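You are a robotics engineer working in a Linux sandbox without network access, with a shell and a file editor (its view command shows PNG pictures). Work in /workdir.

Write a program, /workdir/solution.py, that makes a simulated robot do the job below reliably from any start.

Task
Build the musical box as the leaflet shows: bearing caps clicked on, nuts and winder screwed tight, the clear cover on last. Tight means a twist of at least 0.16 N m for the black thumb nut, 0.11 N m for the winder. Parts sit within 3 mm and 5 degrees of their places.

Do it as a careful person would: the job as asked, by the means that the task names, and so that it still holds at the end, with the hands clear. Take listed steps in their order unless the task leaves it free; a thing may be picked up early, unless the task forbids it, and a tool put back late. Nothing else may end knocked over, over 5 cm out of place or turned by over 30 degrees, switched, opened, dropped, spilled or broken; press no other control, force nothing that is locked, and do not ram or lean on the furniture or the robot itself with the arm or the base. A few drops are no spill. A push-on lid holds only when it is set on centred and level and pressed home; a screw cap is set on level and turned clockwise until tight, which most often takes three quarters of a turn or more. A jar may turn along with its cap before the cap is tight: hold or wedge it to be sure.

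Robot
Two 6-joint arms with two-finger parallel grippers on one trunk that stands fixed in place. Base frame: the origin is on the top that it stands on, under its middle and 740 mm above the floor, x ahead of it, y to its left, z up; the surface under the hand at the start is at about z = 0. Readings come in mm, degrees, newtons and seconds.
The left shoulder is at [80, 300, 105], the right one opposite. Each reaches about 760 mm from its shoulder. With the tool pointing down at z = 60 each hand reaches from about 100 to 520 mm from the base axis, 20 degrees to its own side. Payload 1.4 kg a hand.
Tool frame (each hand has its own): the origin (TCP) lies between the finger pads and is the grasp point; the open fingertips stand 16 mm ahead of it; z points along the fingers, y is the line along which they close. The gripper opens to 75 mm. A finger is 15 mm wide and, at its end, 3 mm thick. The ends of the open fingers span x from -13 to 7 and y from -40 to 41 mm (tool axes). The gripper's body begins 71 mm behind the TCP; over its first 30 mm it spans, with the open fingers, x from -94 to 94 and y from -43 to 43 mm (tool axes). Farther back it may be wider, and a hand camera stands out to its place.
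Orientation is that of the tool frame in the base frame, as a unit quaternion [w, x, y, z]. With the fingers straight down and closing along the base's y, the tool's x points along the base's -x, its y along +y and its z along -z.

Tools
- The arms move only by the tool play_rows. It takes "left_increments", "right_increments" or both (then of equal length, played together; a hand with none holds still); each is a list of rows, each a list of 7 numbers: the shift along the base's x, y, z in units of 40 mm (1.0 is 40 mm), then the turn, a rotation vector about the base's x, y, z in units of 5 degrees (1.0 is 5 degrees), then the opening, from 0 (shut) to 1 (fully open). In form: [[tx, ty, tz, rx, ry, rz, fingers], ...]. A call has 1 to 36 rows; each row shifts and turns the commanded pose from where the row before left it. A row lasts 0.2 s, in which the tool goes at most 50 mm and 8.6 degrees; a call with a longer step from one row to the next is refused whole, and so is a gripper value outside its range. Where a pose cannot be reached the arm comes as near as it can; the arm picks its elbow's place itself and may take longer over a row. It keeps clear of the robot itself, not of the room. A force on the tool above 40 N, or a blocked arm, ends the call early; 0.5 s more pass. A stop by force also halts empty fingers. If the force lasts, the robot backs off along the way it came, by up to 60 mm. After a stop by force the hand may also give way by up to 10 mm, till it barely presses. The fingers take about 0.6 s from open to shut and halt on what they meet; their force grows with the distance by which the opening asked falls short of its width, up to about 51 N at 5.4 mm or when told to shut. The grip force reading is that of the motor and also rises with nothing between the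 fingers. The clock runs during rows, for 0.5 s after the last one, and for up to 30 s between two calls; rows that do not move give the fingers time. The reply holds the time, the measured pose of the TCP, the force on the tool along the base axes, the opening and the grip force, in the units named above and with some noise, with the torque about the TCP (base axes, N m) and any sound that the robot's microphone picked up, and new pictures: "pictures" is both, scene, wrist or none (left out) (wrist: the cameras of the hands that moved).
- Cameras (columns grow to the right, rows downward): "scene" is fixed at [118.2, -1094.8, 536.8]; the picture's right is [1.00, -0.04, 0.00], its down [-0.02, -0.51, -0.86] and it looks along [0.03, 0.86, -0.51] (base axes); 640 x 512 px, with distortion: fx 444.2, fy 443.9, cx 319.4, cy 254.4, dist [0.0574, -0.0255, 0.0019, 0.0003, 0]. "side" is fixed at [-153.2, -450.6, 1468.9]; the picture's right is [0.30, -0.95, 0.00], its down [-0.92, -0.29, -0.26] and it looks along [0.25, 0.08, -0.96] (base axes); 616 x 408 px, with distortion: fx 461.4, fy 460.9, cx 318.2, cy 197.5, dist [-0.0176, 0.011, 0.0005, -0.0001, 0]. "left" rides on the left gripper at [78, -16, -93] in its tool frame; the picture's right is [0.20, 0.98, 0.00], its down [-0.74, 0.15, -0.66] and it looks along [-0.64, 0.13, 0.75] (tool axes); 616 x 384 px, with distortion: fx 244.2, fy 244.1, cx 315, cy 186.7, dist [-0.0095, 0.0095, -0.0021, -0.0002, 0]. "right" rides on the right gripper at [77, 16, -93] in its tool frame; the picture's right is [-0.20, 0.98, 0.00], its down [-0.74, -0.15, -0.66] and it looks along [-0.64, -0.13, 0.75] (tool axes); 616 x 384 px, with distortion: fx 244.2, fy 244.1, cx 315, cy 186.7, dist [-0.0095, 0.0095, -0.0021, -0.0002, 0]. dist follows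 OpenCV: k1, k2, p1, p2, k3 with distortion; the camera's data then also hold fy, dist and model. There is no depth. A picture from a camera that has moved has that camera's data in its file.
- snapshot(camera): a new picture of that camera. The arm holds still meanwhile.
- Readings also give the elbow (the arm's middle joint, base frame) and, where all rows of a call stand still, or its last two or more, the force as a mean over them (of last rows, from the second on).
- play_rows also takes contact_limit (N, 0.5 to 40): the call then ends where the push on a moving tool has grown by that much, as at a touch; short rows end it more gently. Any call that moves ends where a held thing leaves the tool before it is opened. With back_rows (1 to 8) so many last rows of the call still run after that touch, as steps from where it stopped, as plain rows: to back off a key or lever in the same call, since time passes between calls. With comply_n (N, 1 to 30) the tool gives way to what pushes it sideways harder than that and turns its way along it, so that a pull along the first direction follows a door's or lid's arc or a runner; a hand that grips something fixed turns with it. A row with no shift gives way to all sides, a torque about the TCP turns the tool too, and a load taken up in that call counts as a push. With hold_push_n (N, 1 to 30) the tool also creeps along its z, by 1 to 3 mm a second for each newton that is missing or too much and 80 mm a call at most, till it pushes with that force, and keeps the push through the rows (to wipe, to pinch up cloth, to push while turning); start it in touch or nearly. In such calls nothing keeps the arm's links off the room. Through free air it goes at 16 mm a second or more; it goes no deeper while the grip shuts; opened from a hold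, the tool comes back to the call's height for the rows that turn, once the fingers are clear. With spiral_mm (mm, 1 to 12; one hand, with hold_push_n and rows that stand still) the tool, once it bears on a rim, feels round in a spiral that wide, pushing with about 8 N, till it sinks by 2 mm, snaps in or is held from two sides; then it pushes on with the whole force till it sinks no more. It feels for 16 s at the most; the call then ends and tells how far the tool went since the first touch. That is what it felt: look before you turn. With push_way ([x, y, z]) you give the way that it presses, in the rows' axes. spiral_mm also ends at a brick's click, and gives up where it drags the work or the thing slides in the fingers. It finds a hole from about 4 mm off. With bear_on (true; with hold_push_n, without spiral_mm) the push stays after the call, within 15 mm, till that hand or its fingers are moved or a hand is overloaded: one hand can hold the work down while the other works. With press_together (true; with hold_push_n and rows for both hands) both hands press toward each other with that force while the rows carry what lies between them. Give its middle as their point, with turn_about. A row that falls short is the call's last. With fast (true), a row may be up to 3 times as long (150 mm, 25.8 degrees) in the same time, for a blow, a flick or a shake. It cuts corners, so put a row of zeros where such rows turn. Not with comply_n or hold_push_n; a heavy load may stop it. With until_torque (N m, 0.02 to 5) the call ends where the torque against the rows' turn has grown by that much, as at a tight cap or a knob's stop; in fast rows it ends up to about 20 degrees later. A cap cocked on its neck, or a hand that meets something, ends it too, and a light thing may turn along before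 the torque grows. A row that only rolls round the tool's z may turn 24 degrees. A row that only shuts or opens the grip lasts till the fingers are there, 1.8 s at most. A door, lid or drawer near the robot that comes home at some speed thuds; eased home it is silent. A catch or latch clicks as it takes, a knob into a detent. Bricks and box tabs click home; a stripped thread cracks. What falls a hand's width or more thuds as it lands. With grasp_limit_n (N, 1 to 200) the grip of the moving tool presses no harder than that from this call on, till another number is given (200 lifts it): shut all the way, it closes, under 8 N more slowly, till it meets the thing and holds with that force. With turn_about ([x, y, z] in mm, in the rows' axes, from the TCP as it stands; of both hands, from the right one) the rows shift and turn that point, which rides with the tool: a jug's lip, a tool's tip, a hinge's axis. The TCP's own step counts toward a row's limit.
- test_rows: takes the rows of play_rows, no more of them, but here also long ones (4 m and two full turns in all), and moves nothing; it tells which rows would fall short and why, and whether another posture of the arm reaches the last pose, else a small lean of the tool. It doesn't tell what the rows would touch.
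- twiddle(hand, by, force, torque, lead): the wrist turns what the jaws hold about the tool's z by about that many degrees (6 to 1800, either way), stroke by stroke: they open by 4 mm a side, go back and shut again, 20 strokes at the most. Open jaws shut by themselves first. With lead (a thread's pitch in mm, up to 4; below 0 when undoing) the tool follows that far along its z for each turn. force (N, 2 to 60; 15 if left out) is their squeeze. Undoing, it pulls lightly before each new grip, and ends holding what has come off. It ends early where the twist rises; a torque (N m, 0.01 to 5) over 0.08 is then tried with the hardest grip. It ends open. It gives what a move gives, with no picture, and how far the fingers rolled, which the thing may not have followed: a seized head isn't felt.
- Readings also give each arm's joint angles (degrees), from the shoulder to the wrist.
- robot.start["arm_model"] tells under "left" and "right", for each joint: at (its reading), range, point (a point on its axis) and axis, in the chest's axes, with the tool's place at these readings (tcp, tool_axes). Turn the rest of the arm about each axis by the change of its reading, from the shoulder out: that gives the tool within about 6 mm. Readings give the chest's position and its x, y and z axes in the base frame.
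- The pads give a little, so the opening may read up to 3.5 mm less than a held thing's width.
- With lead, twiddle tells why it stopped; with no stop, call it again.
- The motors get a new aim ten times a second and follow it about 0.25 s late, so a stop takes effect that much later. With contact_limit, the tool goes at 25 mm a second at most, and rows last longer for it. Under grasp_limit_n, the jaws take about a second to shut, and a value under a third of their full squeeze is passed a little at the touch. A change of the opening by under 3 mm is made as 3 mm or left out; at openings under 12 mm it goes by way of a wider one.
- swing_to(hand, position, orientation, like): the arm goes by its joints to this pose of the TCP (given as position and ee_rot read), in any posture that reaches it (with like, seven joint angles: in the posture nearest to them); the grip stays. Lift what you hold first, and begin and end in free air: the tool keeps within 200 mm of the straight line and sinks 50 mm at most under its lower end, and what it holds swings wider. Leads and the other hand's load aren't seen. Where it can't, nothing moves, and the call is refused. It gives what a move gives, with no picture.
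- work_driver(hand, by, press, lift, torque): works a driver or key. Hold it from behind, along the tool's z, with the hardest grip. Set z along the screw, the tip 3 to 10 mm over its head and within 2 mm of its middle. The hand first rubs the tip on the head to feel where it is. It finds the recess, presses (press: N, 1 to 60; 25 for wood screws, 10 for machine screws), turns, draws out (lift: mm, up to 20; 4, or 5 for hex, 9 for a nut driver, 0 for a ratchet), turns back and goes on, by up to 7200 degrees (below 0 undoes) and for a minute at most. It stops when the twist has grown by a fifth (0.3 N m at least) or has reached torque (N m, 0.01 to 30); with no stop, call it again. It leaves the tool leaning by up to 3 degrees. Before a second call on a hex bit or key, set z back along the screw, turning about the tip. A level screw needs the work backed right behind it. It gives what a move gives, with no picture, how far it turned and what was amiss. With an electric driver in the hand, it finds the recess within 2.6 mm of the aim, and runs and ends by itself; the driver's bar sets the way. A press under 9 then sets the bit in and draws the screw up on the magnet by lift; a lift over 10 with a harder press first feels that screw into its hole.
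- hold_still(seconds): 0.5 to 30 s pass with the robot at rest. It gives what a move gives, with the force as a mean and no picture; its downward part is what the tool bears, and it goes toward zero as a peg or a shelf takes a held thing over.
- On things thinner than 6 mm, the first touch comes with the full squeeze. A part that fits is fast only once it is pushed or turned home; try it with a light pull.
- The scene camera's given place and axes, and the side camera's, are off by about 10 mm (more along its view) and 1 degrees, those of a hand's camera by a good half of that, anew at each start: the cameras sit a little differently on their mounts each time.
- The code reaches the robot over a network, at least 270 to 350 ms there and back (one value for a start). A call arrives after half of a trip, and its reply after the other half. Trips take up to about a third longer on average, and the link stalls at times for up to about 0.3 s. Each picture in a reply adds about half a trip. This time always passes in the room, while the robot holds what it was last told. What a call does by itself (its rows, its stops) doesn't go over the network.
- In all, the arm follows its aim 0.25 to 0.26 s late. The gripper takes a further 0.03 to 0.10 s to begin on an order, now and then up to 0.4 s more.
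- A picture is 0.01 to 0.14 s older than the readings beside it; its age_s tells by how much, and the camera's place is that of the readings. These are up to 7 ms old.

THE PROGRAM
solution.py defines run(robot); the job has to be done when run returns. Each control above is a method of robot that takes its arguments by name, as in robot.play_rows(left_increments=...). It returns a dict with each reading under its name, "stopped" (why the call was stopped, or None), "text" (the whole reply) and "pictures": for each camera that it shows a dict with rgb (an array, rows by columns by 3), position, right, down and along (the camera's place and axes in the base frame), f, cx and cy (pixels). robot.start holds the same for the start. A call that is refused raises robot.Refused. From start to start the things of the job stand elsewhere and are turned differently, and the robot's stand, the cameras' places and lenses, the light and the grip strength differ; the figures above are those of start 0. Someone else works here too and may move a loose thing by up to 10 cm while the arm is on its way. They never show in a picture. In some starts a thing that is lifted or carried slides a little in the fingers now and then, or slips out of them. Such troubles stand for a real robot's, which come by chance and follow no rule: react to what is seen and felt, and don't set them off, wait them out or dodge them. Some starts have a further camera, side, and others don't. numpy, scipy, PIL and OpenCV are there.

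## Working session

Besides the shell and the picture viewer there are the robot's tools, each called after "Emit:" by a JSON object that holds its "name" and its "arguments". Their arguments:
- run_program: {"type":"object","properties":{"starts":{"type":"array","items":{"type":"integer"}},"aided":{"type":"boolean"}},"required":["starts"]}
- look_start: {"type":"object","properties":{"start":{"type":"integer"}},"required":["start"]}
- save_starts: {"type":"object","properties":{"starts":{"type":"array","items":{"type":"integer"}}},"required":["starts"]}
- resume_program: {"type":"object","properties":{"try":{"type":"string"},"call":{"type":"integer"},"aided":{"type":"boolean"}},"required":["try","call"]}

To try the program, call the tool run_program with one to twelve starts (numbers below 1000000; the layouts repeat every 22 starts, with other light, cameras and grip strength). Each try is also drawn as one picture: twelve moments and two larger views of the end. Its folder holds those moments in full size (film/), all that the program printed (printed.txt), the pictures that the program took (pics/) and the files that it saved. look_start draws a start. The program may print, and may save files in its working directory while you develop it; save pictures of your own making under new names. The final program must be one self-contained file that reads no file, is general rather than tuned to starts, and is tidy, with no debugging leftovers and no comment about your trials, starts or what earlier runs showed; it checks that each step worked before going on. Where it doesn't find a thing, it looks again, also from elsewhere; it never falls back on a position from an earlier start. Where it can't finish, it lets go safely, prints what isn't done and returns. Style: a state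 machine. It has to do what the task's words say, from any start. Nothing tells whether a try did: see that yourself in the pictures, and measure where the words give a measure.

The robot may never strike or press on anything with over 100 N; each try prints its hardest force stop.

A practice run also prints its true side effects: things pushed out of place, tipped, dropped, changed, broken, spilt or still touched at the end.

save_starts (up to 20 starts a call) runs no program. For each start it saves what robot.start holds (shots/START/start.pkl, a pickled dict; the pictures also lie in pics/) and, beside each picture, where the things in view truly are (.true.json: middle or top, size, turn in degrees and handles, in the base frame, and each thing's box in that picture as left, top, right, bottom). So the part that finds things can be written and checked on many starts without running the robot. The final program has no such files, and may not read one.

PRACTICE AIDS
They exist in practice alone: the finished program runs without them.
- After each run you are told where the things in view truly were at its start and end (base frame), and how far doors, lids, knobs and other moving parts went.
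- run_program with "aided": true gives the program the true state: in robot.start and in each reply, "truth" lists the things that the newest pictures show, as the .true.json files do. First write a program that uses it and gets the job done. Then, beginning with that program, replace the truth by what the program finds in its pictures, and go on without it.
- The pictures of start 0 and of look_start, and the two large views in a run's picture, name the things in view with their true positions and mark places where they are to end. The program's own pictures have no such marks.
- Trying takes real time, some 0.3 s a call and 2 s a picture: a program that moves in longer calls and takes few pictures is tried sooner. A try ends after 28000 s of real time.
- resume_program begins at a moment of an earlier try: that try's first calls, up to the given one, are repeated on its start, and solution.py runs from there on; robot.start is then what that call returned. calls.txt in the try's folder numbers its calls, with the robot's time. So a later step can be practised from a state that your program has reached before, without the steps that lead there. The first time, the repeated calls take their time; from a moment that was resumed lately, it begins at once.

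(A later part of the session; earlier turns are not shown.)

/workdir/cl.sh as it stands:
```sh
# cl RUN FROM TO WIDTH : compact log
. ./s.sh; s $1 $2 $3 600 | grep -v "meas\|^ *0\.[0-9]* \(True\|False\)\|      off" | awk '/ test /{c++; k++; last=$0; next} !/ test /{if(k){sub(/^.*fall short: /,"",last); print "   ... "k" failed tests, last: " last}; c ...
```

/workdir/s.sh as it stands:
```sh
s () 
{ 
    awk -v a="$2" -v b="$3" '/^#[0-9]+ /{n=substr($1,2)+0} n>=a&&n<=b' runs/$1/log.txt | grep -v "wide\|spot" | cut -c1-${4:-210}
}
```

```bash
cd /workdir; cat src/[a-y]_*.py > old/solution_049.py; cp -r src old/src_1730; bash cl.sh 049_start244 291 400 170 | grep -v "^#\|insp" | head -40; . ./s.sh; s 049_start244 291 345 150 | grep -A4 "SEEK" | head -12;  s 049_start244 291 345 150 | grep "meas nut\|^#.*wrist" | cut -c1-110 | tail -24
```

```text
!! SETBACK injected @ move < travel < insert < insert
== SEARCH nut [call 291, setbacks 4, cpu 109, rss 355]
 SEEK True 23 guesses 3 s
 leg GRASP right 5 last part at [370.71 -90.07 0. ] cpu 0.1
 feel [395.76 -85.49 1.4 ] 0
 leg INSERT right * last part at [374.75 -87.34 29.06] cpu 0.0
== INSERT nut [call 318, setbacks 4, cpu 119, rss 355]
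== SCREW nut [call 330, setbacks 4, cpu 120, rss 355]
!! SETBACK the fingers did not close on it @ screw < screw
== VERIFY nut [call 397, setbacks 5, cpu 122, rss 355]
    SEEK True 23 guesses 3 s
        0.38 True [370.71 -90.07   6.4 ] up [-0. -0.  1.]
        0.37 True [375.97 -89.88   6.4 ] up [ 0. -0. -1.]
        0.37 True [375.53 -89.91   6.4 ] up [ 0.  0. -1.]
        0.37 True [375.82 -89.92   6.4 ] up [-0. -0. -1.]
#293 t585 l n6 [-25.7  24.2  -5.4  34.   14.2  11.2] pictu=wrist -> p [275.1, 20.9, 135.1] F [-0.2, 1.0, -0.3]
#295 t589 l n10 [ 52.4   6.5  -1.9   0.9   1.4 -69.9] pictu=wrist -> p [328.4, 26.9, 132.6] F [-0.6, -0.2, -0.
#298 t593 l n5 [  48.4 -114.1  -49.7   -9.7    5.1    9. ] pictu=wrist -> p [376.8, -86.4, 82.5] F [-1.1, 0.5,
#305 t601 l n20 [-21.6  -9.1   0.   -7.7 -11.5 120.4] pictu=wrist -> p [355.0, -95.6, 83.8] F [-0.6, -0.3, 0.9
#307 t604 l n8 [-29.8 -46.9 -33.4   5.6  20.2 -49.1] pictu=wrist -> p [325.6, -143.8, 49.6] F [-0.3, 0.2, -0.9
#312 t618 r n13 [ 119.7  462.2 -124.9   15.2    8.6  -24.9] pictu=wrist -> p [376.5, -89.6, 48.5] F [0.2, -0.6
    meas nut sup 0.44 share 0.44 surp 1.0 [0.38 1.   0.53] [-3.77 -0.68 -0.38  0.    0.03  0.51]
#313 t620 r n3 [  3.7   1.7 -14.5   0.3  -0.1   0.2] pictu=wrist -> p [379.7, -88.6, 35.5] F [-0.2, -0.1, 0.4]
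#314 t622 r n8 [  0.4   0.9 -26.3   0.3  -0.1   0.3] conta=5.0 pictu=wrist -> p [380.9, -87.5, 17.6] F [-0.5, 
#318 t628 r n4 [ 0.2 -0.2 30.1  0.  -0.   0. ] pictu=wrist -> p [381.6, -88.0, 50.0] F [0.3, -0.9, -1.0] M [0.
    meas nut sup 0.51 share 0.15 surp 1.4 [0.19 1.   0.88] [ 0.35  0.4  -0.77  0.51 -0.54  0.  ]
#322 t632 r n11 [-138.6  150.4   63.3   -1.9    2.2   32.6] pictu=wrist -> p [241.3, 60.6, 115.0] F [-1.4, -0.
    meas nut sup 0.62 share 0.44 surp 2.4 [0.88 1.   0.  ] [-0.58  0.19 -2.12  0.19  1.8  -0.05]
#325 t637 r n3 [-0.2  0.4 -7.7 -0.1 -0.  -0.1] conta=8.0 pictu=wrist -> p [243.6, 62.3, 107.1] F [-1.5, -0.7, 
    meas nut sup 0.63 share 0.43 surp 1.1 [0.87 1.   0.  ] [-0.07 -0.14 -0.51 -0.41  0.96  0.11]
#330 t645 r n4 [ 0.3 -0.5 30.   0.   0.   0. ] pictu=wrist -> p [241.6, 62.5, 116.3] F [0.0, 0.2, 0.0] M [0.01
#334 t654 l n12 [  67.4 -401.8  -53.8   -3.7    1.2   -8.7] pictu=wrist -> p [236.3, 66.2, 114.9] F [0.7, 1.0,
#335 t656 l n5 [  4.1  -2.2 -17.5   0.3  -0.2  -0.2] conta=8.0 pictu=wrist -> p [242.2, 61.9, 96.9] F [-0.2, 1
```

```bash
cd /workdir; bash cl.sh 049_start241 95 162 170 | grep -v "^#\|insp" | head -20; . ./s.sh; s 049_start241 95 145 150 | grep "meas nut\|^#.*wrist\|^==" | cut -c1-100 | tail -36
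```

```text
== PRESS bar [call 98, setbacks 0, cpu 48, rss 355]
== VERIFY bar [call 108, setbacks 0, cpu 49, rss 355]
 JUDGE NEXT_STEP [-0.28 -0.42 0.4 ] misfit [0.51 0.4 2.2 ]
== NEXT_STEP nut [call 108, setbacks 0, cpu 49, rss 355]
** BELIEF FLIPPED nut
 leg GRASP right * part at [ 221.71 -103.89 12.81] cpu 1.2
 feel [ 250.39 -103.52 -1.21] 0
 leg HAND_OVER left 0 part at [ 230.13 -103.26 42.37] cpu 0.4
== HAND_OVER nut [call 125, setbacks 0, cpu 52, rss 355]
 leg INSERT left * last part at [184.81 -32.22 247.39] cpu 0.0
== INSERT nut [call 139, setbacks 0, cpu 53, rss 355]
== SCREW nut [call 149, setbacks 0, cpu 54, rss 355]
!! SETBACK the fingers did not close on it @ screw < screw
== VERIFY nut [call 162, setbacks 1, cpu 54, rss 355]
#98 t209 r n3 [ 0.2 -0.2 30.   0.  -0.  -0. ] pictu=wrist -> p [186.3, 86.5, 105.6] F [-1.7, -0.8, -
== PRESS bar  [call 98, setbacks 0, cpu 48, rss 355]
#102 t218 l n12 [  12.3 -395.2  -57.9   -3.2   -0.7  -55.8] pictu=wrist -> p [181.6, 67.9, 111.6] F 
#108 t234 l n4 [ 0.2  0.2 30.   0.  -0.   0. ] pictu=wrist -> p [186.1, 68.2, 109.4] F [0.0, 0.1, -0
== VERIFY bar  [call 108, setbacks 0, cpu 49, rss 355]
== NEXT_STEP nut  [call 108, setbacks 0, cpu 49, rss 355]
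== LOCATE nut  [call 108, setbacks 0, cpu 49, rss 355]
== PLAN nut  [call 108, setbacks 0, cpu 49, rss 355]
== GRASP nut  [call 116, setbacks 0, cpu 51, rss 355]
#120 t246 r n17 [ -25.9  454.3 -125.7    1.8    2.6  126.9] pictu=wrist -> p [231.9, -97.6, 49.8] F 
    meas nut sup 0.54 share 1.00 surp 1.5 [0.86 1.   0.98] [ 0.59 -0.98 -2.08 -0.13  0.08 -2.25]
#121 t248 r n3 [ -0.6   3.8 -14.7   0.2   0.3   2.6] pictu=wrist -> p [230.8, -92.8, 34.4] F [-0.1, 
    meas nut sup 0.53 share 1.00 surp 3.1 [0.82 1.   0.97] [-0.79 -0.12 -1.47 -0.16 -0.09  0.49]
#122 t250 r n7 [ -0.1  -0.4 -23.7  -0.4   0.   -0.4] conta=5.0 pictu=wrist -> p [230.8, -93.6, 16.3]
    meas nut sup 0.50 share 1.00 surp 1.9 [0.87 0.94 0.73] [ 0.25  0.44 -0.72 -0.14 -0.16 -0.4 ]
#125 t255 r n4 [ 0.2 -0.1 30.  -0.  -0.  -0. ] pictu=wrist -> p [231.8, -92.5, 46.2] F [-0.2, 0.3, -
    meas nut sup 0.44 share 0.82 surp 2.2 [0.84 1.   0.98] [ 0.28  0.63 -0.73 -1.39  0.59 -0.14]
== PLAN nut  [call 125, setbacks 0, cpu 51, rss 355]
== HAND_OVER nut  [call 125, setbacks 0, cpu 52, rss 355]
#128 t260 r n14 [-46.9  59.4 206.9  93.1 -11.1 -12.4] pictu=wrist -> p [185.0, -33.7, 254.6] F [0.9,
    meas nut sup 0.47 share 0.82 surp 1.6 [0.89 1.   0.  ] [ 0.29  0.11  0.11  0.04 -0.61 -0.04]
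#130 t267 l n28 [  13.8 -431.   101.9    8.1 -117.4 -172.3] pictu=wrist -> p [186.0, 32.9, 275.0] F 
    meas nut sup 0.43 share 0.60 surp 0.9 [0.51 1.   0.  ] [-1.74  0.45 -0.53 -0.18  0.01  0.08]
#131 t269 l n7 [ -5.5 -26.4   0.1  -0.8   0.5  -0.2] conta=8.0 pictu=wrist -> p [180.5, 6.9, 273.9] 
    meas nut sup 0.40 share 0.59 surp 1.1 [0.57 0.97 0.  ] [-0.61  0.1  -0.87  0.64 -0.32 -0.07]
#139 t283 l n1 [0. 0. 0. 0. 0. 0.] pictu=wrist -> p [177.2, -11.4, 274.0] F [-0.1, -0.2, -0.1] M [0.
    meas nut sup 0.71 share 0.48 surp 2.4 [0.65 1.   0.  ] [-1.62 -0.02 -1.82 -0.24  1.16 -0.  ]
== PLAN nut  [call 139, setbacks 0, cpu 53, rss 355]
== INSERT nut  [call 139, setbacks 0, cpu 53, rss 355]
#143 t288 l n17 [   5.8  107.  -161.6   82.7   63.3   53.8] pictu=wrist -> p [183.2, 95.7, 112.7] F 
    meas nut sup 0.68 share 0.46 surp 1.5 [0.75 1.   0.  ] [ 0.36 -0.03 -1.15 -0.53  0.63 -0.04]
#144 t290 l n3 [-0.8  0.3 -9.1 -0.4 -0.6  0.7] conta=8.0 pictu=wrist -> p [182.8, 96.2, 104.2] F [0.
    meas nut sup 0.65 share 0.46 surp 0.8 [0.74 1.   0.  ] [ 0.37 -0.04 -0.57 -0.32  0.27  0.06]
```

```bash
cd /workdir && echo '{}' > dev.json && wc -l src/*.py && cat src/k_job.py
```

```text
   164 src/a_geom.py
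    99 src/b_shape.py
   222 src/c_models.py
   326 src/d_vision.py
   227 src/e_belief.py
   159 src/f_arm.py
   488 src/g_plan.py
   385 src/h_find.py
   147 src/i_eyes.py
   330 src/j_hands.py
   351 src/k_job.py
  2898 total


# ---------------------------------------------------------------- the job

SWEEPS = {"right": [polar(azimuth, 140, 170) for azimuth in (-100, -50, 0, 50, 100)] + [polar(azimuth, 330, 135) for azimuth in (70, 40, 5, -35)],
          "left": [polar(azimuth, 190, 170) for azimuth in (45, 85)]}
LARGE, MOST_SETBACKS, BY_TRUNK = ("cover", "comb", "bar", "cylinder", "barrel"), 20, 70.0
TOLERANCE = np.array([3.0, 3.0, 5.0])

State = enum.Enum("State", "SURVEY CALIBRATE FIND_BASE NEXT_STEP LOCATE SEARCH PLAN GRASP SLIDE HAND_OVER SET_DOWN INSERT SCREW PRESS "
                           "VERIFY RECOVER FINISH DONE")


def close_up(body):
    """The place before the tool at which a body shows large and whole."""
    return 25, 35 + min(body.shape.radius, 70)


class Progress:
    """How one step of the leaflet has gone so far."""

    def __init__(self):
        self.setbacks = self.searches = self.slides = self.detours = self.fumbles = self.refusals = self.presses = self.faults = 0
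        self.fastened, self.suspect, self.trouble = False, False, None


class Job:
    """The state machine. Each state is a method that returns the next state; a setback leads to RECOVER."""

    def __init__(self, robot):
        self.belief = belief = Belief()
        self.arms = [Arm(name, robot, belief) for name in ("right", "left")]
        self.eyes = Eyes(belief)
        self.room = Room(belief, self.arms, self.eyes.table)
        self.hands = Hands(belief, self.eyes, self.room)
        belief.base = belief.add("base", BASE)
        self.leaflet, self.comb_rest, self.cylinder_rest = (belief.add(name, LOOKS[name].shape) for name in ("leaflet", "comb rest", "cylinder rest"))
        self.parts = [belief.add(step.name, KINDS[step.name].shape) for step in STEPS]
        self.steps, self.progress, self.calibrated = list(STEPS), Progress(), False
        self.part = self.leg = self.arm = None

    def run(self, state=State.SURVEY):
        while state is not State.DONE:
            try:
                state = getattr(self, state.name.lower())()
            except Exception as trouble:
                self.progress.trouble, state = trouble, State.RECOVER
                self.progress.setbacks += 1

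    @property
    def step(self):
        return self.steps[0]

    # ---- looking round

    def sweep(self, arm, shifted=0):
        """Pictures of the table from an arm's side; each further sweep takes them from other places."""
        self.hands.park(self.room.other(arm))
        pictures, arm.opening = [], 0.0
        for posture in SWEEPS[arm.name]:
            self.hands.move(arm, posture + np.array([-9 * (shifted % 3), 0, 0, 0, 0, 20 * (-1) ** shifted]) * (shifted > 0), look=True)
            pictures.append(self.eyes.look(arm))
        return pictures

    def among_parts(self, places):
        """Which of some places are those where the kit's parts may lie."""
        base = self.belief.base.T
        free = np.min([shape.distance(apply(inv(T), places + 5 * Z)) for shape, T in self.room.trunk], 0) > 5
        return free & self.eyes.table.holds(places) & (places[:, 1] < base[1, 3] + 130) & (places[:, 0] < base[0, 3] + 250)

    def find_parts(self, pictures):
        """Looks for the large things first, as they hide the small ones."""
        self.eyes.find([part for part in self.parts if part.name in LARGE], pictures, self.among_parts)
        comb, cylinder = (next(part.T for part in self.parts if part.name == name) for name in ("comb", "cylinder"))
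        for rest, T, offset in ((self.comb_rest, comb, 20), (self.cylinder_rest, cylinder, 0)):
            if rest.T is None and T is not None:
                self.eyes.try_at(rest, flat(*apply(T, (offset, 0, 0))[:2], 0, bearing(T[:, 0])), pictures)
        self.eyes.find([self.comb_rest, self.cylinder_rest], pictures, self.among_parts)
        self.eyes.find(self.parts, pictures, self.among_parts)

    def survey(self):
        belief, eyes = self.belief, self.eyes
        for arm in self.arms:
            if arm.gap > FULL_GAP - 2:
                belief.see_fingers(arm.picture())
        pictures = [picture for arm in self.arms[::-1] for picture in self.sweep(arm, self.progress.setbacks)]
        eyes.find([belief.base], pictures, lambda places: places[:, 0] > -60)
        if belief.base.T is None:
            raise Setback("the base is not to be seen")
        for picture in pictures:
            eyes.table.note(picture)
        eyes.find([self.leaflet], pictures, lambda places: places[:, 0] > belief.base.T[0, 3] + 200)
        self.find_parts(pictures)
        if self.leaflet.T is None:
            edge = max(apply(body.T, body.shape.corners)[:, 0].max() for body in belief.placed())
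            belief.put(self.leaflet, shift(edge + 15, belief.base.T[1, 3] - 200), ON_TABLE)
        self.leaflet.shape = LEAFLET_WALL
        self.room.fixtures.append((NEIGHBOURS, shift(*belief.base.T[:2, 3])))
        return State.CALIBRATE

    def calibrate(self):
        """Each arm looks at the base with its wrist turned in several ways, which tells how far off its readings are."""
        for arm in self.arms:
            seen = 0
            for y, roll in ((-45, -70), (45, -20), (-45, 30), (45, 75), (0, -45), (0, 50)):
                point = apply(self.belief.base.T, (-10, y * arm.side, 40))
                T = self.room.viewpoint(arm, point, (-20, 100), roll, body=self.belief.base) if seen < 4 else None
                if T is not None:
                    self.hands.aim = (arm, T)
                    picture = self.hands.travel(arm, T)
                    seen += self.eyes.see_base(picture)
                    self.eyes.find([part for part in self.parts if part.name == "cover"], [picture], self.among_parts)
        self.calibrated = True
        return State.NEXT_STEP

    def find_base(self):
        """Looks for the base, which does not show where it was."""
        base, was = self.belief.base, self.belief.base.T
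        pictures = [picture for arm in self.arms if arm.load is None for picture in self.sweep(arm, self.progress.setbacks)]
        self.belief.lose(base)
        self.eyes.find([base], pictures, lambda places: np.linalg.norm(places - base.last, axis=1) < 160)
        if base.T is None:
            self.belief.put(base, was, ON_TABLE)
        self.eyes.misses = 0
        return self.resume()

    # ---- one step of the leaflet

    def next_step(self):
        self.part, self.progress, self.room.margin = None, Progress(), 1.0
        self.room.mishaps.clear()
        return State.LOCATE if self.steps else State.FINISH

    def locate(self):
        """Chooses the part for the step. One that has just been lost is sought first."""
        loose = [part for part in self.parts if part.name == self.step.name and part.seat is None]
        known = [part for part in loose if part.T is not None]
        if self.part is not None and self.part.T is None and self.progress.searches < 2:
            return State.SEARCH
        if self.part not in known or self.progress.setbacks % 4 == 3:
            self.part = next((part for part in known if part is not self.part), (known or loose)[0])
        return State.PLAN if known else State.SEARCH

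    def search(self):
        """Looks for the part round the place where it was lost, or else all over the table and then round where it shows."""
        part, progress, seeker = self.part, self.progress, Seeker(self.room, self.part, self.progress.searches > 1)
        progress.searches, progress.suspect = progress.searches + 1, False
        if part.last is not None and progress.searches % 2:
            pictures, points = [], seeker.places(part.last[:2] - 220, part.last[:2] + 220, 5)
            for _ in range(2 if progress.searches == 1 else 3):
                self.look_again(part.last * (1, 1, 0), (-10, 125 + min(part.shape.radius, 70)), pictures, 150)
        else:
            pictures = [picture for arm in self.arms for picture in self.sweep(arm, progress.searches)]
            points = seeker.places((-60, -740), (600, 400), 6)
            self.eyes.find(self.parts, pictures, self.among_parts)
            if part.T is not None and part.last is not None:
                self.belief.lose(part)
                return State.SEARCH
        clues, passed = [Clues(self.room, picture, part) for picture in pictures if part.T is None], []
        while part.T is None and len(passed) < 3 and (point := seeker.spot(clues, points, passed)) is not None:
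            passed.append(point)
            self.look_closely(seeker, point, clues)
        self.eyes.find([part], pictures, self.among_parts)
        if part.T is None:
            raise Setback("it is not to be found")
        progress.searches, seen = 0, inv(self.belief.base.T) @ part.T
        if self.begun(seen):
            self.belief.seat(part, seen)
            return self.judge(seen)
        return State.PLAN

    def look_again(self, point, place, pictures, reach):
        """Adds a picture of a point to some others, and measures the things within some reach of it. Tells if it could."""
        picture = self.hands.look_at(point, place, self.part, pictures)
        if picture is not None:
            self.eyes.see_around(picture, point, reach, self.part)
            pictures.append(picture)
        return picture is not None

    def look_closely(self, seeker, point, clues):
        """Looks at a likely point from three sides, and enters the part if it is there."""
        pictures, close = [], []
        while len(pictures) < 3 and self.look_again(point, close_up(self.part), pictures, 40 + seeker.outer):
            close.append(Clues(self.room, pictures[-1], self.part))
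            point = seeker.spot(clues + close, voxels(point - 25, point + 25, 2).reshape(-1, 3))
            if point is None:
                return
        seeker.enter(close if len(close) > 1 else clues + close, point)

    def plan(self):
        """By the trunk the robot itself is asked which holds it allows, and for that both arms first stand aside."""
        part, holder, room = self.part, self.part.holder, self.room
        if holder is None:
            if any(separation(part.shape, part.T, *thing, BY_TRUNK) < BY_TRUNK for thing in room.trunk):
                for arm in self.arms:
                    self.hands.park(arm)
            self.leg = first_pick(room, part, self.step) if self.progress.fumbles < 4 else None
            return State.SLIDE if self.leg is None else State.GRASP
        if self.progress.refusals > 1:
            self.progress.refusals, self.progress.suspect = 0, True
            self.leg = way_down(room, part)
            return State.SET_DOWN
        self.leg = next(iter(Route(room, part, self.step).legs), None)
        if self.leg is not None:
            return State.INSERT if self.leg.last else State.SET_DOWN
        if holder.grasp not in KINDS[part.name].grips:
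            self.leg = meeting(room, holder, part, Grip(inv(part.T), holder.grasp.width))
            if self.leg is not None:
                return State.HAND_OVER
        self.leg, room.margin = way_down(room, part), max(0.0, room.margin - 0.5)
        return State.SET_DOWN

    def grasp(self):
        self.progress.fumbles, self.progress.refusals = self.progress.fumbles + 1, 0
        self.hands.take(self.part, self.leg)
        self.progress.fumbles = 0
        return State.PLAN

    def slide(self):
        """Gets a part out of a spot where no hand can take it. At first it is only looked at again, and less room is asked for.

        Every third time it is then sought all over the table, in case something else was taken for it."""
        room, progress = self.room, self.progress
        room.margin, progress.fumbles, progress.slides = max(0.0, room.margin - 0.5), 0, progress.slides + 1
        progress.searches = int(progress.slides % 3 == 0)
        way = shove(room, self.part) if room.margin == 0 else None
        try:
            if way is not None:
                self.hands.slide(self.part, *way)
        finally:
            self.belief.lose(self.part)
        raise Setback("no hand can pick it up")

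    def hand_over(self):
        self.hands.hand_over(self.part, self.leg)
        return State.PLAN

    def set_down(self):
        """A part that has twice failed to go in may not be held as is believed, so it is looked at afresh."""
        self.hands.set_down(self.part, self.leg)
        if self.progress.suspect:
            self.belief.lose(self.part)
            return State.SEARCH
        self.progress.detours += 1
        if self.progress.detours > 4:
            raise Setback("no hand can take it to its place")
        return State.PLAN

    def insert(self):
        self.arm, self.progress.presses = self.part.holder, 0
        self.arm.clicks, self.progress.refusals = 0, self.progress.refusals + 1
        self.hands.insert(self.part, self.step, self.leg)
        self.progress.fastened = self.step.clicks and self.arm.clicks > 0
        self.hands.lift(self.arm)
        return State.SCREW if self.step.thread else State.PRESS if self.step.catches else State.VERIFY

    def screw(self):
        self.arm = self.hands.screw(self.part, self.step)
        self.progress.fastened = True
        self.hands.lift(self.arm)
        return State.VERIFY

    def press(self):
        self.progress.presses += 1
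        self.arm = self.hands.press(self.part, self.step)
        self.progress.fastened |= self.step.clicks and self.arm.clicks > 0
        self.hands.lift(self.arm)
        return State.VERIFY

    def verify(self):
        """Looks, if need be from several sides, where the part sits."""
        part, views = self.part, []
        seen = self.eyes.inspect(self.eyes.look(self.arm or self.arms[0]), part, views)
        while len(views) < 4 and (seen is None or (self.step.misfit(seen) / TOLERANCE).max() > 0.35 + 0.1 * len(views)):
            picture = self.hands.look_at(apply(self.belief.where(part), part.shape.centre), close_up(part), part, [view[0] for view in views])
            if picture is None:
                break
            seen = self.eyes.inspect(picture, part, views)
        if seen is None and not self.progress.fastened:
            self.belief.lose(part)
            raise Setback("it is not to be seen in its place")
        return self.judge(part.seat if seen is None else seen)

    def begun(self, seen):
        """Whether a part that is seen at some pose on the base has at least begun to go into its seat."""
        return (self.step.misfit(seen) < (4, self.step.entry, 20)).all()

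    def judge(self, seen):
        """Ends the step if the part, seen at some pose on the base, sits well and is fast. Else tells what to do about it."""
        part, step, progress = self.part, self.step, self.progress
        presses = KINDS[part.name].presses and progress.presses < 3
        proud = step.clicks or step.catches and step.misfit(seen)[1] > PROUD
        fast = progress.fastened or not (step.thread or proud and presses)
        well = (step.misfit(seen) / TOLERANCE).max() < min(1.0, (0.6 if presses else 0.8) + 0.1 * progress.faults)
        if fast and well or progress.fastened and progress.faults > 1:
            self.belief.seat(part, step.seat @ turn(2, bearing(seen[:, 0]) - bearing(step.seat[:, 0]) if step.axis is Z else 0))
            self.belief.merge(part)
            self.steps.pop(0)
            return State.NEXT_STEP
        progress.faults += 1
        if progress.fastened and not (step.thread or presses):
            return State.VERIFY
        askew = step.clicks and (step.misfit(seen)[:2] > PROUD).all() and progress.faults % 3
        if progress.fastened or self.begun(seen) and (step.thread or presses) and not askew:
            self.belief.seat(part, seen)
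            return State.SCREW if step.thread else State.PRESS
        self.belief.put(part, self.belief.base.T @ seen, ON_BASE / 4)
        raise Setback("it does not sit in its place")

    # ---- when something goes wrong, and at the end

    def recover(self):
        print(f"Setback{f' with the {self.step.name}' if self.calibrated and self.steps else ''}: {self.progress.trouble}.")
        if self.hands.aim is not None:
            self.room.mishaps += [self.hands.aim] * getattr(self.progress.trouble, "blame", 1)
        self.hands.aim, self.progress.detours = None, 0
        if self.progress.setbacks > MOST_SETBACKS:
            return State.FINISH
        for arm in self.arms:
            self.hands.back_off(arm)
        return State.FIND_BASE if self.eyes.misses > MOST_MISSES else self.resume()

    def resume(self):
        """The state with which the work goes on."""
        if not self.calibrated:
            return State.SURVEY if self.leaflet.shape is LEAFLET else State.CALIBRATE
        if self.part is not None and self.part.seat is not None:
            return State.VERIFY
        return State.PLAN if self.part is not None and self.part.holder else State.LOCATE

    def finish(self):
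        """Puts down what a hand still holds, takes both hands away and tells how things stand."""
        for arm in self.arms:
            for action in (self.hands.back_off, self.unload, self.unload, self.hands.park):
                try:
                    action(arm)
                except Exception as trouble:
                    print(f"While the {arm.name} arm got clear: {trouble}.")
        if self.steps:
            print(f"Not done: {', '.join(step.name for step in self.steps)}. Stopped at the {self.step.name}: {self.progress.trouble}.")
        else:
            print("The musical box is built.")
        return State.DONE

    def unload(self, arm):
        if arm.load is not None:
            self.hands.set_down(arm.load, way_down(self.room, arm.load))


def run(robot):
    Job(robot).run()
```

```bash
cd /workdir && cat src/i_eyes.py && cat y9.py && cat rp.py
```

```text
# ---------------------------------------------------------------- keeping track of things

ON_TABLE = variance(4, 4, 0.2, 0.3, 0.3, 5)
NUDGED = variance(0.4, 0.4, 0.05, 0.02, 0.02, 0.15)
IN_HAND = variance(1.0, 0.3, 0.5, 1.0, 1.2, 1.0)
SLIDING = variance(0.6, 0.05, 0.6, 0.2, 0.8, 0.2)
SLID = variance(4, 0.3, 4, 2, 12, 8)
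ON_BASE = variance(0.7, 0.7, 5, 2.5, 2.5, 4)
ASKEW = variance(4, 1.5, 6, 5, 5, 5)
MOST_MISSES = 2


def gear_shows(picture, shape, T, others):
    """How well the cylinder's gear shows at T, by its black and, since it may glint, by its edges."""
    return likeness(picture, shape, T, others, ["black"])[0] + 2 * Fit(picture, shape, T, IN_HAND, others).support


END_FOR_END = {"cylinder": (shift(-4) @ HALF[1], gear_shows), "comb": (shift(0.7) @ HALF[1], hole_contrast)}


class Eyes(Finder):
    """Keeps the belief in step with what the hands' cameras show. misses counts the pictures in a row that lacked the base."""

    def __init__(self, belief):
        super().__init__(belief)
        self.table, self.misses = Table(belief), 0

    def look(self, arm):
        picture = arm.picture()
        self.table.note(picture)
        return picture

    def see_base(self, picture):
        """Measures the base. Tells if it shows where it is believed to be."""
        belief = self.belief
        fit = belief.measure(picture, belief.base)
        if fit.share > 0.07 and (fit.support < 0.42 or fit.surprise > 4.5):
            belief.doubt(picture.arm)
            belief.loosen(belief.base, ON_TABLE / 4)
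            fit = belief.measure(picture, belief.base)
        seen = fit.share > 0.07 and fit.support > 0.38
        if seen:
            belief.learn(fit)
        self.misses = 0 if seen else self.misses + (fit.share > 0.07)
        if self.misses > MOST_MISSES:
            raise Setback("the base is not where it was")
        return seen

    def see_load(self, picture, body):
        """Measures how a body sits in the fingers, where it may have slid. Tells if it shows there.

        A small thing's turn hardly shows in its outline, so that is believed only on good evidence."""
        belief = self.belief
        belief.loosen(body, SLIDING)
        fit, wide = belief.measure(picture, body), belief.measure(picture, body, spread=SLID)
        unlikely = 0.02 * wide.surprise ** 2 - 0.004 * fit.surprise ** 2 + 0.25 * np.linalg.norm(wide.move[3:]) / body.shape.radius
        if wide.support - fit.support > 0.05 + max(unlikely, 0):
            belief.loosen(body, SLID)
            fit = wide
        seen = fit.share > 0.15 and fit.support > 0.38
        if seen:
            belief.learn(fit)
            self.check_sides(picture, body)
        return seen

    def see_lying(self, picture, body, least=0.6):
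        """Measures a body where it is believed to lie. Tells if it is there."""
        fit = self.belief.measure(picture, body)
        seen = fit.merit() > least * LOOKS[body.name].least
        if seen:
            self.belief.learn(fit)
        return seen

    def see_around(self, picture, point, reach, but):
        """Measures the things within some reach of a point."""
        for other in self.belief.placed(but):
            loose = other.name != "leaflet" and other.holder is None and other.seat is None
            if loose and other.shape.distance(apply(inv(other.T), [point]))[0] < reach:
                if other is self.belief.base:
                    self.see_base(picture)
                else:
                    self.belief.loosen(other, ON_TABLE / 4)
                    self.see_lying(picture, other, 0.9)

    def watch(self, picture, body):
        """Measures the body that is about to be taken. The hand's shadow dulls its colours, so good edges make up for them."""
        belief = self.belief
        fit = belief.measure(picture, body)
        if fit.surprise > 3.5:
            belief.doubt(picture.arm)
            belief.loosen(body, ON_TABLE / 4)
            fit = belief.measure(picture, body)
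        if fit.merit() < (0.35 if fit.support > 0.45 else 0.6) * LOOKS[body.name].least:
            belief.lose(body)
            raise Setback("it is not where it was")
        belief.learn(fit)
        self.check_sides(picture, body)
        self.check_stance(picture, body)

    def watch_again(self, arm, body):
        """Watches a body from nearer by, unless it is hidden from there."""
        picture = self.look(arm)
        if Outline(picture, body.shape, self.belief.expect(picture, body)[0], self.belief.blockers(picture, body)).share > 0.45:
            self.watch(picture, body)

    def check_sides(self, picture, body):
        """Makes sure that the cylinder's gear, and the comb's holes and top, are on the side where they are believed to be."""
        if body.name in END_FOR_END:
            turned, mark_shows = END_FOR_END[body.name]
            T, others = self.belief.expect(picture, body)[0], self.belief.blockers(picture, body)
            if mark_shows(picture, body.shape, T @ turned, others) > mark_shows(picture, body.shape, T, others) + 0.25:
                self.turn_round(body, turned)
            if body.name == "comb" and shows_other_face(picture, T, others):
                self.turn_round(body, shift(z=6) @ OVER)

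    def turn_round(self, body, turned):
        self.belief.put(body, body.T @ turned, IN_HAND * 9 if body.holder else ON_TABLE + variance(0, 0, 2, 1, 1, 0), body.holder)
        raise Setback("it is the other way round")

    def check_stance(self, picture, body):
        """Makes sure that a cap has not toppled, which leaves it much the same outline."""
        if body.name == "cap" and body.T[2, 2] > 0.9:
            T, camera, others = self.belief.expect(picture, body)[0], self.belief.camera(picture), self.belief.blockers(picture, body)

            def rate(guess, spread):
                fit = Fit(picture, CAP, guess, spread, others, search(CAP, spread, (picture, guess, others)))
                return fit.support + fit.merit()

            standing = rate(T, variance(2, 2, 0.5, 1, 1, 4))
            for twin in HALF:
                lying = lying_at(camera, T, CAP, turn(2, bearing(body.T[:, 0])) @ twin @ CAP_LYING)
                if rate(inv(camera) @ lying, variance(3, 0.5, 3, 1, 6, 1)) > standing + 0.15:
                    self.belief.put(body, lying, ON_TABLE)
                    raise Setback("it has toppled")

    def inspect(self, picture, body, views):
        """Where a body that was set on the base is seen to be, in the base's frame; None if it doesn't show there.

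        The picture joins the earlier views of it. It is sought near its seat, and farther off in case it lies askew."""
        self.see_base(picture)
        views.append((picture, self.belief.expect(picture, body)[0], self.belief.blockers(picture, body)))
        near, far = (settle(body.shape, body.own(spread), VIEW_ERROR / 3, *views) for spread in (ON_BASE, ASKEW))
        move, fits = far if np.mean([b.support - a.support for a, b in zip(near[1], far[1])]) > 0.07 else near
        shown = [fit.support > 0.4 and likeness(fit.picture, body.shape, fit.T, fit.others)[0] > 0.15 for fit in fits if fit.share > 0.15]
        return body.seat @ twist(move) if sum(shown) > 0.4 * len(shown) else None
exec(open('rp.py').read())
OUT=[];IM=[]
def ce(self,picture,body):
    if body.name=='cylinder':
        turned,ms=END_FOR_END['cylinder'];T,o=self.belief.expect(picture,body)[0],self.belief.blockers(picture,body)
        OUT.append('%d%s:%.2f,%.2f'%(devsol.DEV['calls'],'h' if body.holder else '',ms(picture,body.shape,T,o)-ms(picture,body.shape,T@turned,o),np.subtract(*[Fit(picture,body.shape,X,IN_HAND,o).support for X in (T,T@turned)])))
        IM.append(crop(picture,[(CYLINDER,T)],size=400,text=OUT[-1]))
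Eyes.check_sides=ce
import io,contextlib
for run in sys.argv[1:]:
    ms=sorted(glob.glob(f'runs/{run}/marks/*.pkl'),key=os.path.getmtime);OUT.clear()
    for f,g in zip(ms,ms[1:]):
        if f.endswith(('_grasp.pkl','_insert.pkl')):
            j=load_mark(f)
            if j.step.name!='cylinder': break
            a,b=int(os.path.basename(f)[:4]),int(os.path.basename(g)[:4])
            try:
                with contextlib.redirect_stdout(io.StringIO()): replay(run,a,b)
            except Exception as e: OUT.append(repr(e)[:30])
    print(run,' '.join(OUT),flush=True)
if '048_start123' in sys.argv: cv2.imwrite('v/a.png',np.vstack([np.hstack(IM[:3]),np.hstack(IM[3:6])]))
# replay helpers: exec(open('rp.py').read())
import glob,os,pickle,sys
_src=''.join(open(f).read() for f in sorted(glob.glob('/workdir/src/[a-y]_*.py')))+open('/workdir/devhook.py').read()
import types
devsol=types.ModuleType('devsol');sys.modules['devsol']=devsol;exec(compile(_src,'devsol','exec'),devsol.__dict__)
globals().update({k:v for k,v in devsol.__dict__.items() if not k.startswith('__')})
devsol.log=lambda *a:print(*a) if VERB[0] else None
devsol.show=lambda *a,**k:None
VERB=[False]
def rec(run,n):
    name,k,r=pickle.load(open(f'/workdir/runs/{run}/rec/{n:04d}.pkl','rb'))
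    r['pictures']={h:{**p,'rgb':cv2.imdecode(p['rgb'],1)} for h,p in r['pictures'].items()};return r
def job_at(run,n):
    ms=sorted(glob.glob(f'/workdir/runs/{run}/marks/*.pkl'),key=os.path.getmtime);m=[f for f in ms if int(os.path.basename(f)[:4])<=n][-1]
    return load_mark(m)
def pic(job,run,n):
    r=rec(run,n);h=list(r['pictures'])[0];arm=[a for a in job.arms if a.name==h][0]
    for a in job.arms: a.note(r)
    return Picture(r['pictures'][h],arm)
def crop(picture,items,r=None,size=400,text=''):
    uv=picture.pixels(apply(items[0][1],items[0][0].corners));c=(uv.max(0)+uv.min(0))/2;r=r or float(np.clip((uv.max(0)-uv.min(0)).max()*.75,45,260));sc=size/2/r
    A=np.array([[sc,0,size/2-sc*c[0]],[0,sc,size/2-sc*c[1]]])
    im=cv2.warpAffine(picture.rgb[:,:,::-1],A,(size,size),flags=cv2.INTER_CUBIC);im=((im/255.)**.8*255).astype(np.uint8)
    for (sh,T,*o),col in zip(items,[(255,0,255),(0,255,255),(0,0,255),(255,128,0)]*9):
        if o and o[0] is None: continue
        for u,v in Outline(picture,sh,T,o[0] if o else ()).uv@A[:,:2].T+A[:,2]: cv2.circle(im,(int(u+.5),int(v+.5)),0,col,-1)
    cv2.putText(im,text,(4,14),0,.5,(0,255,255),1);return im
from mont import mont
class Stop(BaseException): pass
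class Replay:
    """Feeds recorded replies; raises Stop after the picture of call `until` was used."""
    Refused=type('Refused',(Exception,),{})
    def __init__(s,run,n,until): s.run,s.n,s.until=run,n,until
    def test_rows(s,**k): return {'text':''}
    def play_rows(s,**k):
        if s.n>=s.until: raise Stop
        s.n+=1
        while not os.path.exists(f'/workdir/runs/{s.run}/rec/{s.n:04d}.pkl'): s.n+=1
        devsol.DEV['calls']=s.n;return rec(s.run,s.n)
def replay(run,frm,until):
    ms=sorted(glob.glob(f'/workdir/runs/{run}/marks/*.pkl'),key=os.path.getmtime);m=[f for f in ms if int(os.path.basename(f)[:4])<=frm][-1]
    job=load_mark(m);name=os.path.basename(m)[:-4];n=int(name[:4]);R=Replay(run,n,until);devsol.mark=lambda *a:None
    k=n
    while k>0 and not os.path.exists(f'/workdir/runs/{run}/rec/{k:04d}.pkl'): k-=1
    for a in job.arms:
        a.robot=R
        if k: a.note(rec(run,k))
    try: job.run(State[name[5:].upper()])
    except Stop: pass
    return job
def overlay(p,B,sc=2,only=None):
    im=cv2.resize(p.rgb[:,:,::-1],None,fx=sc,fy=sc,interpolation=cv2.INTER_CUBIC);im=((im/255.)**.8*255).astype(np.uint8)
    for b in B.bodies:
        if b.T is not None and b.name!='leaflet' and (only is None or b.name in only):
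            T,H=B.expect(p,b)
            for u,v in (Outline(p,b.shape,T,B.blockers(p,b)).uv+.5)*sc: cv2.circle(im,(int(u),int(v)),0,(255,0,255) if b is B.base else (0,0,255) if b.holder else (255,255,0),-1)
    return im
def zoom(p,B,box,sc=6,only=None):
    x0,y0,x1,y1=box
    im=cv2.resize(p.rgb[y0:y1,x0:x1,::-1],None,fx=sc,fy=sc,interpolation=cv2.INTER_CUBIC);im=((im/255.)**.8*255).astype(np.uint8)
    for b in B.bodies:
        if b.T is not None and b.name!='leaflet' and (only is None or b.name in only):
            T,H=B.expect(p,b)
            for u,v in (Outline(p,b.shape,T,B.blockers(p,b)).uv+.5-(x0,y0))*sc: cv2.circle(im,(int(u),int(v)),1,(255,0,255) if b is B.base else (0,255,0) if b.holder else (255,255,0),-1)
    return im
```

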